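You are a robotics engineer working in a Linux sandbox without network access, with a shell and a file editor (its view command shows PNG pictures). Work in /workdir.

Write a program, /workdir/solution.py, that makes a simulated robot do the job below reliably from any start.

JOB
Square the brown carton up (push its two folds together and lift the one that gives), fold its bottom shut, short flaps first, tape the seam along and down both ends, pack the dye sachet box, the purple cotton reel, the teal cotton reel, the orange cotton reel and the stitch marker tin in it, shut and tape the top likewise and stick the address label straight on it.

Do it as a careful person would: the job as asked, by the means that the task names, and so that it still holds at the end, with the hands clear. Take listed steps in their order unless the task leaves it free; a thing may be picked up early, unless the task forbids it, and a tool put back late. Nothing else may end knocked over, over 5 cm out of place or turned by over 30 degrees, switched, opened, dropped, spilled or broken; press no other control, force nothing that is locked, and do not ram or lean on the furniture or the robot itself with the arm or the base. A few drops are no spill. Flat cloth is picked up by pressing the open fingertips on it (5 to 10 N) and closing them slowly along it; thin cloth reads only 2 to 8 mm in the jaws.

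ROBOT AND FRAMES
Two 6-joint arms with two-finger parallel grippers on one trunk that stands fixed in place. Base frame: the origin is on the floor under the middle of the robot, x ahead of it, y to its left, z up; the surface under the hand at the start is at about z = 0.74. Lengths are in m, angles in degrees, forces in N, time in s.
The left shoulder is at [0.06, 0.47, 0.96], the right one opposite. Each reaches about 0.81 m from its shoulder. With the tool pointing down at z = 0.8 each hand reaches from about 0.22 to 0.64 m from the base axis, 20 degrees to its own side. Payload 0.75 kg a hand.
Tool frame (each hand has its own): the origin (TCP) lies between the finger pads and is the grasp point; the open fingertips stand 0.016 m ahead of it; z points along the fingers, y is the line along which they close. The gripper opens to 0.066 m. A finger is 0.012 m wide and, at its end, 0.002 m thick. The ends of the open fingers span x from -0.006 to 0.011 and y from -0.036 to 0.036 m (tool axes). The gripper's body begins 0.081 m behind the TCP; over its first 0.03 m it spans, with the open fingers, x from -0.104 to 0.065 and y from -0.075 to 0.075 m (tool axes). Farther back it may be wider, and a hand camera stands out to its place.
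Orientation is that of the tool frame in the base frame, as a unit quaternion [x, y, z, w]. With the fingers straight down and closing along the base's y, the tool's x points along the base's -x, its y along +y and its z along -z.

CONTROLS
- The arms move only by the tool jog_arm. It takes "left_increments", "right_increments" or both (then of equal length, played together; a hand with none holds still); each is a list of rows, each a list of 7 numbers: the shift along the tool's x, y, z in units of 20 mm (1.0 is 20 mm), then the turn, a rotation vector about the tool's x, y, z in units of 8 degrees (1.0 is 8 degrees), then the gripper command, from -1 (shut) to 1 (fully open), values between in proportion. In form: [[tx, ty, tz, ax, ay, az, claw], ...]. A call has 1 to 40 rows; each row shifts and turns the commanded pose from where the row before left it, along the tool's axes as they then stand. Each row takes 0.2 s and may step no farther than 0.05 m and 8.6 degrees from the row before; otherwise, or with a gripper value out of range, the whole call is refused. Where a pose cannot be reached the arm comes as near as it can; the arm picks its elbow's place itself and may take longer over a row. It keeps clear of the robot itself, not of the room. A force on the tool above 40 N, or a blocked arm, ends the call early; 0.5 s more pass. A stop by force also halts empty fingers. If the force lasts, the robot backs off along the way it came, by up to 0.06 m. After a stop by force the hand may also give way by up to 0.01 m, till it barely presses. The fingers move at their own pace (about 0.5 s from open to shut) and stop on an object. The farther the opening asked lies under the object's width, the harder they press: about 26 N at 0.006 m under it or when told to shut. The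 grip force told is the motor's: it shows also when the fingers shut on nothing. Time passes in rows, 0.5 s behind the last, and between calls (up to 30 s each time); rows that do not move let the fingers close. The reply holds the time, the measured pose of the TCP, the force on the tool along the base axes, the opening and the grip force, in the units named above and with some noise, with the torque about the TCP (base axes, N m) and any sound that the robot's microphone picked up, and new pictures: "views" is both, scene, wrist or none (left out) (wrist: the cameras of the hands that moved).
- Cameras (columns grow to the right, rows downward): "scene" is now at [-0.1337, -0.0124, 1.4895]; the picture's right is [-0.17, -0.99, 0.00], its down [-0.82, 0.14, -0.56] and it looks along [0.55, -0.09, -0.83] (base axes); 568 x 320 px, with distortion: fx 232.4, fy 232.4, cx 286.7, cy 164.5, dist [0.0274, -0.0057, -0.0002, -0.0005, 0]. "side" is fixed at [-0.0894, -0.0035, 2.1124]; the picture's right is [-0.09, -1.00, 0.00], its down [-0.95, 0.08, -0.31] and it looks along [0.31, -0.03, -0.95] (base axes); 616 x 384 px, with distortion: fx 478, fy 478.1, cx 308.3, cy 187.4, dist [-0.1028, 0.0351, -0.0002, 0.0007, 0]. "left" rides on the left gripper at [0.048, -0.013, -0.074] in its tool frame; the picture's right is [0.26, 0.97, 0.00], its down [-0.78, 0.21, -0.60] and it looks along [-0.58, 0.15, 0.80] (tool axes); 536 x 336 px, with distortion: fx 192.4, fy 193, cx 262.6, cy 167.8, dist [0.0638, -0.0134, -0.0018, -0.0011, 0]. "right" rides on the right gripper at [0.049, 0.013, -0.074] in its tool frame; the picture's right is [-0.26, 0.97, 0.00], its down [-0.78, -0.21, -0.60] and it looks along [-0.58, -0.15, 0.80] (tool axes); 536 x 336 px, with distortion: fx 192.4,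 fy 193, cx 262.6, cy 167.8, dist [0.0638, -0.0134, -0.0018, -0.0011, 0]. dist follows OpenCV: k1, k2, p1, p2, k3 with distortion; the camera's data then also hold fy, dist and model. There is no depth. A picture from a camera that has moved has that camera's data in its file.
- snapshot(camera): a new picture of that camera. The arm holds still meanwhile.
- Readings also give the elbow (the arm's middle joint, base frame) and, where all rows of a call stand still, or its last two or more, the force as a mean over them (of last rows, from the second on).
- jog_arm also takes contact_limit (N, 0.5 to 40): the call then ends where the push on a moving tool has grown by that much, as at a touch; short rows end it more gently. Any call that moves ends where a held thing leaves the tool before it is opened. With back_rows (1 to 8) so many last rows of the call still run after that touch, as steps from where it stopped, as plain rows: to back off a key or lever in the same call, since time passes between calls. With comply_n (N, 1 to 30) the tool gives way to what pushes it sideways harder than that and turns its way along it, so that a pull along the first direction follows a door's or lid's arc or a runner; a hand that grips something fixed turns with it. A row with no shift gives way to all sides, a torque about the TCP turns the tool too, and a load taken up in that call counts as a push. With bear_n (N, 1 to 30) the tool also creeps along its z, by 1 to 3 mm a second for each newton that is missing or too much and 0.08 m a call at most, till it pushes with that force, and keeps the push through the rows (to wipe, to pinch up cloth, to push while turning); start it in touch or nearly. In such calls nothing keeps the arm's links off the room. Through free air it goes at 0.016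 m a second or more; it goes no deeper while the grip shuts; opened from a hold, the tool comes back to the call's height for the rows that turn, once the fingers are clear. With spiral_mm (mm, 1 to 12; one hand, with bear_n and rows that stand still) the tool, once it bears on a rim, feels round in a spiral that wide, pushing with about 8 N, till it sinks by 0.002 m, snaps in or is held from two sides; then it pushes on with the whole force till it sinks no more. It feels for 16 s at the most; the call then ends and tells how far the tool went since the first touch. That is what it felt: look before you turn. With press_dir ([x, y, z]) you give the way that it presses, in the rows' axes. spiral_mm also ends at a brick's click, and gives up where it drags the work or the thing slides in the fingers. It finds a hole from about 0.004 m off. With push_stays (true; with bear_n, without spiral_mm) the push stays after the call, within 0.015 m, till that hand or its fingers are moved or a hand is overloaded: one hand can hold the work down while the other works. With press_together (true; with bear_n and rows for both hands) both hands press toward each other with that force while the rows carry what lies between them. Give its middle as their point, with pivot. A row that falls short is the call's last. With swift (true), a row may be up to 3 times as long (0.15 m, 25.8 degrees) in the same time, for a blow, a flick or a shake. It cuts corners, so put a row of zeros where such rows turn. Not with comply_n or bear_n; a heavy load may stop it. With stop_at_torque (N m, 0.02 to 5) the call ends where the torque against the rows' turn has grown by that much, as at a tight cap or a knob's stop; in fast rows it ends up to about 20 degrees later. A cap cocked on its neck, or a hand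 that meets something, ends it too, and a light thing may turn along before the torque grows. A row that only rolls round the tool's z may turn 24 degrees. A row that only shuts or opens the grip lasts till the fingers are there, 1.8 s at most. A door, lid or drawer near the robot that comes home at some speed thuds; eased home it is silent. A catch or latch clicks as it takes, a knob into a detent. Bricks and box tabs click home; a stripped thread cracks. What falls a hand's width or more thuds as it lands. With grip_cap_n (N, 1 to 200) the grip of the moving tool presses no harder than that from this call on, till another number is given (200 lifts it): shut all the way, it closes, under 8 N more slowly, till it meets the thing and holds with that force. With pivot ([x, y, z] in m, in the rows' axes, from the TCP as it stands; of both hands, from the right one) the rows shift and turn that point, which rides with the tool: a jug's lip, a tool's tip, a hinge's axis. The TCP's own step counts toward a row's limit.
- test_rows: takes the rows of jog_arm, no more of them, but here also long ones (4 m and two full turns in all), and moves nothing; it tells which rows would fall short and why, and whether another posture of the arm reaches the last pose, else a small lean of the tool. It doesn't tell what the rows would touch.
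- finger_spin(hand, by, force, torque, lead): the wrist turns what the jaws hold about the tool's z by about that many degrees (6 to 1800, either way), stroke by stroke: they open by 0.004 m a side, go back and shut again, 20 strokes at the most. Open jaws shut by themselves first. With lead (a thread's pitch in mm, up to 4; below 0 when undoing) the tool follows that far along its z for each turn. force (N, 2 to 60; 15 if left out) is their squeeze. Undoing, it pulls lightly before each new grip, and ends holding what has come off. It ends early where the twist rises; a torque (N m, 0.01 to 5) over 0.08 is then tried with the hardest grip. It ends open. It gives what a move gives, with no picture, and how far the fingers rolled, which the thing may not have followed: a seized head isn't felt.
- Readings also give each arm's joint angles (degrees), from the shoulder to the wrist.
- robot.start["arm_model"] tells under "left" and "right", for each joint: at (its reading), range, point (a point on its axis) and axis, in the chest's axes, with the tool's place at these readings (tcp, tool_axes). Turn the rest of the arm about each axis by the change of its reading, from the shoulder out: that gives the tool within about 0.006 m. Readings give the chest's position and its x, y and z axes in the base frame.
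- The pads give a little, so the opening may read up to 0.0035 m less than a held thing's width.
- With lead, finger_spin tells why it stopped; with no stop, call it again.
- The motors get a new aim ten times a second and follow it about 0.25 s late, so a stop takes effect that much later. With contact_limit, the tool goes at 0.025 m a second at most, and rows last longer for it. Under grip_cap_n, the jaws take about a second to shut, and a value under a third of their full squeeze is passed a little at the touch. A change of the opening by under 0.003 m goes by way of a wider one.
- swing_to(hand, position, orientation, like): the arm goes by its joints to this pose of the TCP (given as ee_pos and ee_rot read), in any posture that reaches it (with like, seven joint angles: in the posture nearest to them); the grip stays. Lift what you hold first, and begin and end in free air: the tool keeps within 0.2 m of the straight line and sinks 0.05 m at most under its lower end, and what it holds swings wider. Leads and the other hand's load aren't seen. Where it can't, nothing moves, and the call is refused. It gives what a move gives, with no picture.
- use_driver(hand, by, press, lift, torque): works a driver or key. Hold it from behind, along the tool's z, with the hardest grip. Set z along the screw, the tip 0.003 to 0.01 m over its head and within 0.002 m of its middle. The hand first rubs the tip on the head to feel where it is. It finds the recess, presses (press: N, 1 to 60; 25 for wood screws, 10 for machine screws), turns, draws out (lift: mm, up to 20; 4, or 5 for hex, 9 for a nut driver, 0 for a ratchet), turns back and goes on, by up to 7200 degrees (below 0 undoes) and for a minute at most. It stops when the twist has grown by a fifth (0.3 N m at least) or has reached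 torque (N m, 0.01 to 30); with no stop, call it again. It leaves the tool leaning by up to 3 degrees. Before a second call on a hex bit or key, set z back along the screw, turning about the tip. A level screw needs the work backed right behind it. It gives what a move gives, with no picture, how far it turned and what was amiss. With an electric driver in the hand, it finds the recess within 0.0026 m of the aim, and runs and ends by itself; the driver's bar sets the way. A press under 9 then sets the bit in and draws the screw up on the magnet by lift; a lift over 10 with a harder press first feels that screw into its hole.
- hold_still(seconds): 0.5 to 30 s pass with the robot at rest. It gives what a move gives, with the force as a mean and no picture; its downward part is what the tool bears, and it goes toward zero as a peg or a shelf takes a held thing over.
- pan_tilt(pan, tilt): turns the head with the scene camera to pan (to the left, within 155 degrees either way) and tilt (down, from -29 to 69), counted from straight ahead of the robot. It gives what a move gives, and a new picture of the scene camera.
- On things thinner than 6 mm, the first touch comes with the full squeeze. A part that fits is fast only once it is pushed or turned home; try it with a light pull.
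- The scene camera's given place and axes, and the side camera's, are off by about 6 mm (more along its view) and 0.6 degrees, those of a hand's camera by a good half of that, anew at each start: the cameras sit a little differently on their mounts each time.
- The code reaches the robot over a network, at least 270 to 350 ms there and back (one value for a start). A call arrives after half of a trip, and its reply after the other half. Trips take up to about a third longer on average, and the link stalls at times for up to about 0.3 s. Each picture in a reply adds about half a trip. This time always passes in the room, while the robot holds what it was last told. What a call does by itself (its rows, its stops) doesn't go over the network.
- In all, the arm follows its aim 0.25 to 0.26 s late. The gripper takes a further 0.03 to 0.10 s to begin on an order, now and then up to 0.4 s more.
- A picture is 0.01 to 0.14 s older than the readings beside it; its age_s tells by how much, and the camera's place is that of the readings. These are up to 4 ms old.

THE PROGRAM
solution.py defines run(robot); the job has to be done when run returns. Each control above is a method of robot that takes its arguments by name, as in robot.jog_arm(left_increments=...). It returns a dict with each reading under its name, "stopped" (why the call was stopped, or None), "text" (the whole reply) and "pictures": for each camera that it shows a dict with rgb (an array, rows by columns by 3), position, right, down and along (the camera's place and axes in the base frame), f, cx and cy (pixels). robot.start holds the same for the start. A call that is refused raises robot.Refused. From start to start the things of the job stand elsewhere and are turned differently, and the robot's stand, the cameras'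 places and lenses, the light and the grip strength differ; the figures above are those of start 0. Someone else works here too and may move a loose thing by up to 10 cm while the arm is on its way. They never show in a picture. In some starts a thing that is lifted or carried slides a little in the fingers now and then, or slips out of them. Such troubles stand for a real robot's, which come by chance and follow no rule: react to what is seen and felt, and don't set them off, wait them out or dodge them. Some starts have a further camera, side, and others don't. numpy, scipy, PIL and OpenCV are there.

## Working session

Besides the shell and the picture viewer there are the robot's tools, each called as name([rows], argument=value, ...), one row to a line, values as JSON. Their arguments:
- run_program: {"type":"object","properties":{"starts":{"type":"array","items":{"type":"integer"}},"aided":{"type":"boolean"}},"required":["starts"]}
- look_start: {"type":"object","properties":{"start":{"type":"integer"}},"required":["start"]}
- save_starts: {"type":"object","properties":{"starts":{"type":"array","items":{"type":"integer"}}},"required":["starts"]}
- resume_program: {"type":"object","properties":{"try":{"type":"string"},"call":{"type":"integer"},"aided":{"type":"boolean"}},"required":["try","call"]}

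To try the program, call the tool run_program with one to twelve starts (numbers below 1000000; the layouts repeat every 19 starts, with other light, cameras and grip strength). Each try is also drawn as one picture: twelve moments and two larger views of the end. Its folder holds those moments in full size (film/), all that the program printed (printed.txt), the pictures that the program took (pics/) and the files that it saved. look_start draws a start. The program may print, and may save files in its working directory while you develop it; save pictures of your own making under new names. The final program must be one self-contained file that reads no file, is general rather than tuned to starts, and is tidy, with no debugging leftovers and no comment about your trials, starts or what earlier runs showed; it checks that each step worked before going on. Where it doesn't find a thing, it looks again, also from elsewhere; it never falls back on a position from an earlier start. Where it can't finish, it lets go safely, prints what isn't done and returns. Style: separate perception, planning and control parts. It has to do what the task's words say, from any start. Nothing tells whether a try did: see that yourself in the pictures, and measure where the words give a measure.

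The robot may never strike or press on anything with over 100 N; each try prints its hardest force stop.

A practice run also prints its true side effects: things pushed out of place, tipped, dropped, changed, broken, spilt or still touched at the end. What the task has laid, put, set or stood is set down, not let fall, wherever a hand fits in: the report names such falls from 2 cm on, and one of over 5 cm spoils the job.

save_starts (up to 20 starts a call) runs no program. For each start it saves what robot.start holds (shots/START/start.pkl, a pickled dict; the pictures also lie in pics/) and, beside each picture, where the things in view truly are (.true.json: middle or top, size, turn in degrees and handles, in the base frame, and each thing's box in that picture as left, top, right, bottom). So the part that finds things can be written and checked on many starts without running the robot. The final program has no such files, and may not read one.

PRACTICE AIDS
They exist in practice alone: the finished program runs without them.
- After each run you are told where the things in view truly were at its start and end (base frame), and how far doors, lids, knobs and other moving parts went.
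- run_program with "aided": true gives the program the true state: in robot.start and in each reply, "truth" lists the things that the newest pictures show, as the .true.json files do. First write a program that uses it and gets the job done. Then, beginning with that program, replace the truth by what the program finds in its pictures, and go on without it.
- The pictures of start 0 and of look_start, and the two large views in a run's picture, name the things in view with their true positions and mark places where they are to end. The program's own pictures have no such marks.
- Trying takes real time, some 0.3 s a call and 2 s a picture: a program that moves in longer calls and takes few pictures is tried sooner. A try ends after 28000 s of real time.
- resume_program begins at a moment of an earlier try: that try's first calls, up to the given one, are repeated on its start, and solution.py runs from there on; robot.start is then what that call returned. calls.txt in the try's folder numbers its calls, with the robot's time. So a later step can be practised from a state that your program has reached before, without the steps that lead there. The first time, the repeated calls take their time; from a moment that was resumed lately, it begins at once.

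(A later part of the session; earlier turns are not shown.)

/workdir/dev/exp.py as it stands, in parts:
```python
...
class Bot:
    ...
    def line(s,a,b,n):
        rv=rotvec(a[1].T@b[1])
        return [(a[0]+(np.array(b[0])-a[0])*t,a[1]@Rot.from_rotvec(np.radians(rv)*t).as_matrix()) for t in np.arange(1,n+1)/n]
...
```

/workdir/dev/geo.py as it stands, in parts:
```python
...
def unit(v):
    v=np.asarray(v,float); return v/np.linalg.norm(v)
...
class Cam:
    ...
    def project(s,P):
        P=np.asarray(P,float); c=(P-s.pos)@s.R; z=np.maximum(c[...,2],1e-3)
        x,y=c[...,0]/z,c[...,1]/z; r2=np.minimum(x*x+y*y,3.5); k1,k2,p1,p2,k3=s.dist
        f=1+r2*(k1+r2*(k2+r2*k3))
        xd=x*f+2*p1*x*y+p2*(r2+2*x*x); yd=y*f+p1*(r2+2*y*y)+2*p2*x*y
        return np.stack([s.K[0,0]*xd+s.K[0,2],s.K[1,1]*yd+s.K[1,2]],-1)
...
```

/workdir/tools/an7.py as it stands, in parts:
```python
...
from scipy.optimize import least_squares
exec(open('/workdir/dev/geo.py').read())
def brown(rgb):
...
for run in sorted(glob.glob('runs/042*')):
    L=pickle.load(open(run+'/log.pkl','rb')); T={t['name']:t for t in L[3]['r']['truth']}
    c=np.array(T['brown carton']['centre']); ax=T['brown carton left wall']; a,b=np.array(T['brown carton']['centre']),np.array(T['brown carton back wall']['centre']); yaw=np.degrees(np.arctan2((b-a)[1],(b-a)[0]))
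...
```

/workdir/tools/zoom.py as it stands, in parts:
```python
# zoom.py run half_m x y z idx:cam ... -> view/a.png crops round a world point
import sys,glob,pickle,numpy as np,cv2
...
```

```bash
cd /workdir && python3 - <<'E'
import pickle,numpy as np,cv2,glob
exec(open('dev/geo.py').read())
L=pickle.load(open(sorted(glob.glob('runs/*'))[-1]+'/log.pkl','rb'))
ims=[]
for i,e in enumerate(L):
    if e['name']!='snap': continue
    r=e['r']; p=e['pics']['left']; C=Cam(p); P=np.array(r['right_ee_pos']); R=Rot.from_quat(r['right_ee_rot']).as_matrix()
    d=R.T@unit(C.pos-P+R[:,2]*0.08); k=np.argmax(abs(d)); ax=[j for j in range(3) if j!=k]
    a=np.arange(-0.13,0.13,0.0006); bb=np.arange(-0.23,0.03,0.0006) if k<2 else a
    G=np.zeros((len(bb),len(a),3)); G[...,ax[0]]=a[None]; G[...,ax[1]]=bb[:,None]
    if k==2: G[...,2]=-0.09
    uv=C.project(P+G@R.T).astype(np.float32); im=cv2.remap(p['rgb'],uv[...,0],uv[...,1],cv2.INTER_CUBIC); im=(255*(im/255.)**0.6).astype(np.uint8)
    for t in(-0.1,-0.05,0,0.05,0.1): cv2.line(im,(int((t-a[0])/0.0006),0),(int((t-a[0])/0.0006),999),(255,0,0),1)
    for t in np.arange(-0.2,0.11,0.05): cv2.line(im,(0,int((t-bb[0])/0.0006)),(999,int((t-bb[0])/0.0006)),(255,0,0),1)
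    cv2.putText(im,f"{i} {'xyz'[ax[0]]}{'xyz'[ax[1]]} o={r['right_opening']} d={np.round(d,1)}",(3,14),0,0.45,(255,255,0),1); ims.append(im[:433,:433])
ims=ims[1:]
while len(ims)%4: ims.append(ims[0]*0)
cv2.imwrite('view/a.png',np.vstack([np.hstack(ims[i:i+4]) for i in range(0,len(ims),4)])[...,::-1])
E
```

```text
(no output)
```

View /workdir/view/a.png

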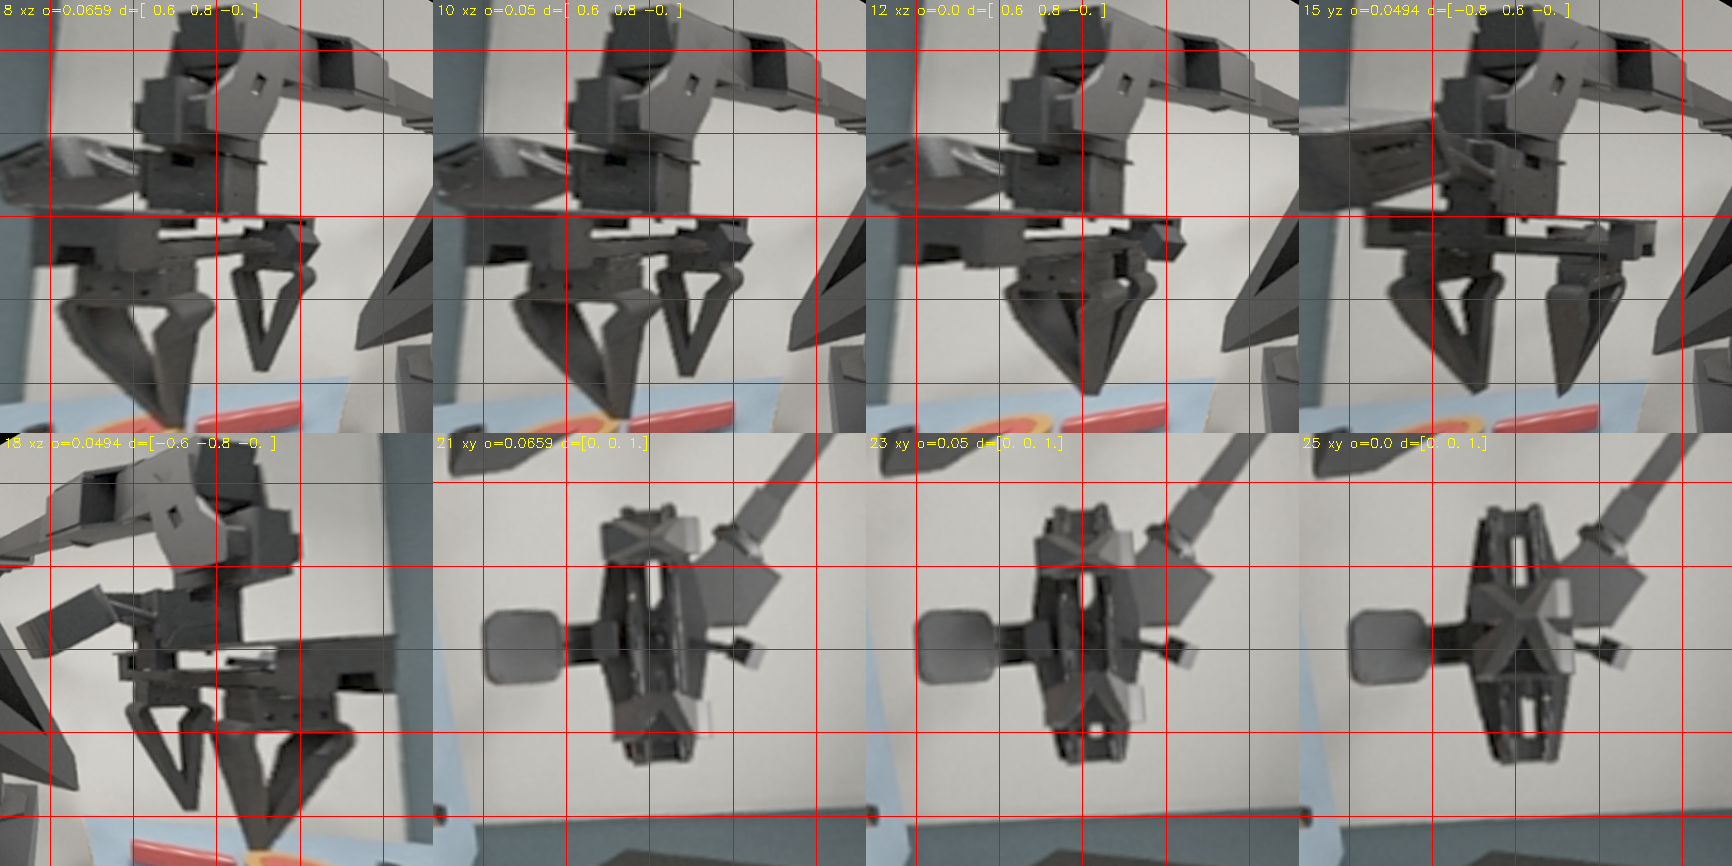

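```bash
cd /workdir && ls . dev tools
```

```text
.:
__pycache__
dev
pics
runs
shots
solution.py
start0
tools
view

dev:
base0.py
common.py
e1.py
e10.py
e11.py
e12.py
e13.py
e14.py
e15.py
e16.py
e17.py
e18.py
e19.py
e2.py
e20.py
e21.py
e22.py
e23.py
e24.py
e3.py
e4.py
e5.py
e6.py
e7.py
e8.py
e9.py
exp.py
geo.py
tape.py

tools:
an1.py
an2.py
an3.py
an4.py
an5.py
an6.py
an7.py
an8.py
last.py
lay.py
mk.sh
mont.py
ortho.py
ov.py
tau.py
up.py
zoom.py
```

```bash
cd /workdir && cat dev/geo.py dev/exp.py dev/common.py
```

```text
import numpy as np, json, pickle, time
import cv2
from scipy.spatial.transform import Rotation as Rot, Slerp
np.set_printoptions(precision=4,suppress=True,linewidth=200)
X,Y,Z=np.eye(3)
def unit(v):
    v=np.asarray(v,float); return v/np.linalg.norm(v)
def rot(axis,deg):
    return Rot.from_rotvec(unit(axis)*np.radians(deg)).as_matrix()
def rotvec(R):
    return np.degrees(Rot.from_matrix(R).as_rotvec())
def frame(z,x=None,y=None):
    z=unit(z)
    if x is None: x=np.cross(y,z)
    x=np.asarray(x,float); x=unit(x-z*(x@z)); return np.c_[x,np.cross(z,x),z]
DOWN=frame(-Z,-X)
SHOULDER={'left':np.array([0.06,0.47,0.96]),'right':np.array([0.06,-0.47,0.96])}
SIGN={'left':-1.0,'right':1.0}
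UPPER,FORE,HAND=np.hypot(0.3,0.06),0.3,0.2
KINK=np.degrees(np.arctan2(0.06,0.3))
QLO=np.array([-175,-104,2,-175,-105,-175.]);QHI=np.array([175,70,178,175,126,175.])
TOOL0=np.c_[-Z,Y,X]
def chain(h,q):
    s=SIGN[h]
    R1=rot(Z,s*q[0]); p0=SHOULDER[h]
    el=p0+R1@rot(Y,q[1]+KINK)@Z*UPPER
    R3=R1@rot(Y,q[1]+q[2]-90); w=el+R3@X*FORE
    R4=R3@rot(X,s*q[3]); R5=R4@rot(Y,q[4]); R6=R5@rot(X,s*q[5])
    axes=np.array([s*Z,R1@Y,R1@Y,s*R3@X,R4@Y,s*R5@X]); pts=np.array([p0,p0,el,w,w,w])
    return w+R6@X*HAND,R6@TOOL0,axes,pts
def fk(h,q): return chain(h,q)[:2]
def jac(h,q):
    p,R,a,o=chain(h,q); return np.r_[np.cross(a,p-o).T,a.T]
def ik_all(h,p,R):
    s=SIGN[h]; w=p-R[:,2]*HAND-SHOULDER[h]
    d=np.linalg.norm(w); r=np.hypot(w[0],w[1])
    c=(UPPER**2+d*d-FORE**2)/(2*UPPER*d); c2=(UPPER**2+FORE**2-d*d)/(2*UPPER*FORE)
    if abs(c)>1 or abs(c2)>1: return []
    q1=s*np.degrees(np.arctan2(w[1],w[0]))
    q2=np.degrees(np.arctan2(r,w[2])-np.arccos(c))-KINK
    q3=180-np.degrees(np.arccos(c2))+KINK
    M=(rot(Z,s*q1)@rot(Y,q2+q3-90)).T@R@TOOL0.T
    b=np.degrees(np.arccos(np.clip(M[0,0],-1,1)))
    a=np.degrees(np.arctan2(M[1,0],-M[2,0])); g=np.degrees(np.arctan2(M[0,1],M[0,2]))
    wrap=lambda t:(t+180)%360-180
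    return [np.array([q1,q2,q3,s*a,b,s*g]),np.array([q1,q2,q3,wrap(s*a+180),-b,wrap(s*g+180)])]
def ik(h,p,R,near=None):
    sols=[q for q in ik_all(h,p,R) if np.all(q>=QLO) and np.all(q<=QHI)]
    if not sols: return None
    if near is None: return min(sols,key=lambda q:abs(q[3]))
    return min(sols,key=lambda q:np.abs(q-near).sum())
def q6(a): return np.array(a,float)[[0,1,3,4,5,6]]
class Cam:
    def __init__(s,pic):
        s.pos=np.array(pic['position'],float)
        u,_,vt=np.linalg.svd(np.c_[pic['right'],pic['down'],pic['along']]); s.R=u@vt
        s.K=np.array([[pic['f'],0,pic['cx']],[0,pic.get('fy',pic['f']),pic['cy']],[0,0,1.]])
        s.dist=np.array(pic.get('dist',np.zeros(5)),float); s.rgb=pic.get('rgb')
    def project(s,P):
        P=np.asarray(P,float); c=(P-s.pos)@s.R; z=np.maximum(c[...,2],1e-3)
        x,y=c[...,0]/z,c[...,1]/z; r2=np.minimum(x*x+y*y,3.5); k1,k2,p1,p2,k3=s.dist
        f=1+r2*(k1+r2*(k2+r2*k3))
        xd=x*f+2*p1*x*y+p2*(r2+2*x*x); yd=y*f+p1*(r2+2*y*y)+2*p2*x*y
        return np.stack([s.K[0,0]*xd+s.K[0,2],s.K[1,1]*yd+s.K[1,2]],-1)
    def rays(s,uv):
        uv=np.asarray(uv,float).reshape(-1,1,2)
        n=cv2.undistortPointsIter(uv,s.K,s.dist,None,None,(3,30,1e-8)).reshape(-1,2)
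        return np.c_[n,np.ones(len(n))]@s.R.T
    def on_plane(s,uv,z):
        d=s.rays(uv); return s.pos+d*((z-s.pos[2])/d[:,2])[:,None]
SOFT=np.array([.74,.2,.2,.7,.3,4.])
LAG=np.array([.15,.5,.5,.25,.25,.25])
class Bot:
    def __init__(s,robot):
        s.r=robot; s.last=robot.start; s.log=[]
        s.grip={h:2*s.last[h+'_opening']/0.066-1 if s.last[h+'_grasp_force']<3 else -1.0 for h in('left','right')}
        s.grip={h:float(np.clip(g,-1,1)) for h,g in s.grip.items()}
        s.cmd={h:s.pose(h) for h in('left','right')}
        s.sent=dict(s.cmd); s.force={h:np.zeros(3) for h in s.cmd}; s.lead={h:np.zeros(6) for h in s.cmd}; s.qd={h:s.q(h) for h in s.cmd}
        s.rec('start',{})
    def rec(s,name,kw):
        r={k:v for k,v in s.last.items() if k not in('pictures',)}
        s.log.append(dict(name=name,kw=kw,r=r,cmd={h:(c[0].copy(),c[1].copy()) for h,c in s.cmd.items()},pics=s.last.get('pictures')))
    def save(s): pickle.dump(s.log,open('log.pkl','wb'))
    def pose(s,h):
        return np.array(s.last[h+'_ee_pos']),Rot.from_quat(s.last[h+'_ee_rot']).as_matrix()
    def q(s,h): return q6(s.last[h+'_joint angles'])
    def rows(s,h,poses):
        p0,R0=s.sent[h]; out=[]
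        for w in poses:
            p,R=np.array(w[0],float),w[1]; s.cmd[h]=(p,R)
            q=ik(h,p,R,s.qd[h])
            if q is not None:
                s.lead[h]=np.clip(s.lead[h]+2*(q-s.qd[h]),-LAG,LAG); s.qd[h]=q
                F=np.zeros(6); f=w[3] if len(w)>3 else s.force[h]; F[:len(f)]=f
                p,R=fk(h,q+s.lead[h]+SOFT*(jac(h,q).T@F))
            if len(w)>2 and w[2] is not None: s.grip[h]=w[2]
            out.append([float(v) for v in list(R0.T@(p-p0)/0.02)+list(rotvec(R0.T@R)/8)+[s.grip[h]]]); p0,R0=p,R
        s.sent[h]=(p0,R0); return out
    def play(s,paths,tag='',**kw):
        n=max(len(v) for v in paths.values())
        paths={h:list(v)+[v[-1]]*(n-len(v)) for h,v in paths.items()}
        for h,v in paths.items():
            bad=[i for i,w in enumerate(v) if ik(h,np.array(w[0],float),w[1]) is None]
            if bad: print('UNREACHABLE',h,bad,v[bad[0]][0])
        for i in range(0,n,40):
            k=dict(kw)
            if i+40<n: k.pop('views',None)
            a={h+'_increments':s.rows(h,v[i:i+40]) for h,v in paths.items()}
            s.last=s.r.jog_arm(**a,**k); s.rec('jog',dict(a,**k))
            if s.last['stopped']: break
        for h in paths: s.report(h,tag)
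        if s.last['stopped']:
            print('  STOP',s.last['stopped'])
            for h in paths: s.cmd[h]=s.sent[h]=s.pose(h); s.lead[h]*=0; s.qd[h]=s.q(h)
        for l in s.last['text'].split('\n'):
            if not any(l.startswith(k) for k in('time_s','left_','right_','chest','head','left joints','right joints','stopped','stops so')): print('  TEXT',l[:300])
        return s.last
    def report(s,h,tag=''):
        p,R=s.cmd[h]; q,Q=s.pose(h)
        print(f"{len(s.log)-1} {tag} t={s.last['time_s']} {h[0]} at {q} e {np.round((q-p)*1000,1)} r {np.round(rotvec(Q@R.T),1)} F {s.last[h+'_wrist_force']}"+(f" o {s.last[h+'_opening']} g {s.last[h+'_grasp_force']}" if s.grip[h]<1 else ''))
    def line(s,a,b,n):
        rv=rotvec(a[1].T@b[1])
        return [(a[0]+(np.array(b[0])-a[0])*t,a[1]@Rot.from_rotvec(np.radians(rv)*t).as_matrix()) for t in np.arange(1,n+1)/n]
    def count(s,a,b,step,astep=7):
        return int(max(1,np.ceil(np.linalg.norm(np.array(b[0])-a[0])/step),np.ceil(np.linalg.norm(rotvec(a[1].T@b[1]))/astep)))
    def move(s,h,p,R=None,step=0.03,grip=None,astep=7,**kw):
        b=(np.array(p,float),s.cmd[h][1] if R is None else R)
        if grip is not None: s.grip[h]=grip
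        return s.play({h:s.line(s.cmd[h],b,s.count(s.cmd[h],b,step,astep))},**kw)
    def via(s,h,pts,step=0.03,astep=7,**kw):
        a=s.cmd[h]; path=[]
        for b in pts:
            b=(np.array(b[0],float),b[1]); path+=s.line(a,b,s.count(a,b,step,astep)); a=b
        return s.play({h:path},**kw)
    def move2(s,l,r,step=0.03,**kw):
        g={'left':(np.array(l[0],float),l[1]),'right':(np.array(r[0],float),r[1])}
        n=max(s.count(s.cmd[h],g[h],step) for h in g)
        return s.play({h:s.line(s.cmd[h],g[h],n) for h in g},**kw)
    def push(s,n=4,**kw):
        F={h:np.array(kw.pop(h),float) for h in('left','right') if h in kw}
        paths={h:[(*s.cmd[h],None,s.force[h]+(F[h]-s.force[h])*t) for t in np.arange(1,n+1)/n] for h in F}
        s.force.update(F); return s.play(paths,**kw)
    def jaw(s,h,g,n=3,**kw):
        s.grip[h]=g; return s.play({h:[s.cmd[h]]*n},**kw)
    def swing(s,h,p,R,**kw):
        s.last=s.r.swing_to(hand=h,position=[float(v) for v in p],orientation=[float(v) for v in Rot.from_matrix(R).as_quat()],**kw)
        s.cmd[h]=s.sent[h]=(np.array(p,float),R); s.lead[h]*=0; s.qd[h]=s.q(h); s.rec('swing',dict(hand=h)); s.report(h,'swing')
    def snap(s,c):
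        r=s.r.snapshot(camera=c); s.last=dict(s.last,**r); s.rec('snap',{}); return r
    def head(s,pan,tilt):
        s.last=s.r.pan_tilt(pan=pan,tilt=tilt); s.rec('head',{})
    def truth(s):
        return {t['name']:t for t in s.last.get('truth',[])}
    def carton(s,tag=''):
        T=s.truth(); o=[]
        for n,t in T.items():
            if n.startswith('brown carton ') and 'now' in t: o.append(n[13:].replace(' flap','').replace('bottom','B').replace('top','T')+'=%.0f'%t['now'])
        c=T.get('brown carton'); i=T.get('brown carton inside')
        print('   ',tag,'CARTON',c and (c['centre'],c['yaw'],c['tilt']),i and i['top'],' | '.join(sorted(o)))
_LOG=open("log.txt","w")
def print(*a):
    _LOG.write(" ".join(str(x) for x in a)+"\n"); _LOG.flush()
def tcp(tip,R): return np.array(tip,float)-R[:,2]*0.016
def run(robot):
    b=Bot(robot)
    try: go(b)
    finally: b.save()
def folds(b):
    T=b.truth(); i=T['brown carton inside']; a=np.radians(i['yaw'])
    u=np.array([np.cos(a),np.sin(a),0]); v=np.array([-u[1],u[0],0])
    p=np.array(T['brown carton']['centre']) if 'brown carton' in T else np.array(i['top'])+0.045*v
    p[2]=0.74
    return p-0.11*u,p+0.26*u,u,v
def ang(b):
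    T=b.truth()
    for n in('left','right'):
        if f'brown carton {n} wall' in T: return T[f'brown carton {n} wall']['now']
    return 180-T['brown carton back wall']['now'] if 'brown carton back wall' in T else -1
def show(b,tag):
    T=b.truth(); print('   ',tag,'ang',ang(b),[(n[13:],T[n]['centre'],T[n].get('tilt')) for n in('brown carton','brown carton left wall','brown carton back wall') if n in T])
def gun(b,tag=''):
    T=b.truth(); g=T.get('red tape gun'); print('   ',tag,'GUN',g and [g.get(k) for k in('centre','yaw','tilt','handles')]); return g
def others(b):
    for n,t in b.truth().items():
        if not any(k in n for k in('carton','reel','tin','dye','gun','feeder','leaflet','address')): print('    THING',t)
def gunframe(gamma,travel):
    t=unit(travel); g=np.cross(-Z,-t); e=-Z*np.cos(np.radians(gamma))-t*np.sin(np.radians(gamma)); return np.c_[e,np.cross(g,e),g]
ROLLER=np.array([0.139,-0.048,0])
def truegun(b):
    from scipy.optimize import least_squares
    g=b.truth().get('red tape gun')
    if not g: return None
    d=np.array(g['handles'][0])-g['centre']
    def res(x,G0):
        G=Rot.from_rotvec(x).as_matrix()@G0
        return np.r_[(G@[-0.0934,-0.017,0]-d)*1000,np.degrees(np.arccos(np.clip(G[2,2],-1,1)))-g['tilt'],((np.degrees(np.arctan2(G[1,0],G[0,0]))-g['yaw']+180)%360-180)*np.hypot(G[0,0],G[1,0])*0.5]
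    G0=b.pose('right')[1]@b.Rg.T
    x=least_squares(res,np.zeros(3),args=(G0,)).x
    return np.array(g['centre']),Rot.from_rotvec(x).as_matrix()@G0
def diag(t): return np.sqrt(0.22**2+0.15**2+2*0.22*0.15*np.cos(np.radians(t)))
def corner(P,R): return np.array(P,float)-R@np.array([-0.006,0,0.016]),R
def glide(b,goals,n,**kw):
    paths={}
    for h,(p,R,F) in goals.items():
        F0=b.force[h]; F=np.array(F,float)
        paths[h]=[(*w,None,F0+(F-F0)*(i+1)/n) for i,w in enumerate(b.line(b.cmd[h],(p,R),n))]; b.force[h]=F
    return b.play(paths,**kw)
def tip(P,R): return np.array(P,float)-R[:,2]*0.016,R
def sync(b,hands=('left','right')):
    for h in hands: b.swing(h,*b.pose(h))
def sd(a): return np.sin(np.radians(a))
def cd(a): return np.cos(np.radians(a))
CAMP={'left':np.array([0.048,-0.013,-0.074]),'right':np.array([0.049,0.013,-0.074])}
def look(b,h,eye,target):
    along=unit([-0.58,0.15*(1 if h=='left' else -1),0.8]); d=unit(np.array(target)-eye); best=None
    R0=Rot.align_vectors([d],[along])[0].as_matrix()
    for a in range(0,360,15):
        R=rot(d,a)@R0; p=eye-R@CAMP[h]; q=ik(h,p,R)
        if q is None: continue
        cost=np.abs(q-b.q(h)).sum()*0.002-(p[2]-eye[2])*10
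        if best is None or cost<best[0]: best=(cost,p,R)
    if best is None: print('NO LOOK'); return
    b.swing(h,best[1],best[2]); b.snap(h); others(b)
def putgun(b):
    G=rot(Z,10); c=np.array([0.471,-0.456,0.769])
    Rg=frame([sd(45),0,-cd(45)],[-1,0,-1]); p,R=c+G@np.array([-0.055,-0.017,-0.008]),G@Rg
    b.via('right',[(p+Z*0.3,R),(p+Z*0.06,R)],astep=7); b.move('right',p+Z*0.01,R,step=0.01); b.jaw('right',1); b.move('right',p+Z*0.25)
def jmove(b,h,p,R,near=None,deg=5,**kw):
    q0=ik(h,*b.cmd[h],b.q(h)); q1=ik(h,p,R,near if near is not None else q0)
    n=int(np.ceil(np.abs(q1-q0).max()/deg))+1
    while True:
        P=[fk(h,q0+(q1-q0)*t) for t in np.arange(0,n+1)/n]
        if max(np.linalg.norm(rotvec(a[1].T@c[1])) for a,c in zip(P,P[1:]))<7 and max(np.linalg.norm(a[0]-c[0]) for a,c in zip(P,P[1:]))<0.035: break
        n+=2
    return b.play({h:P[1:]},**kw)
```

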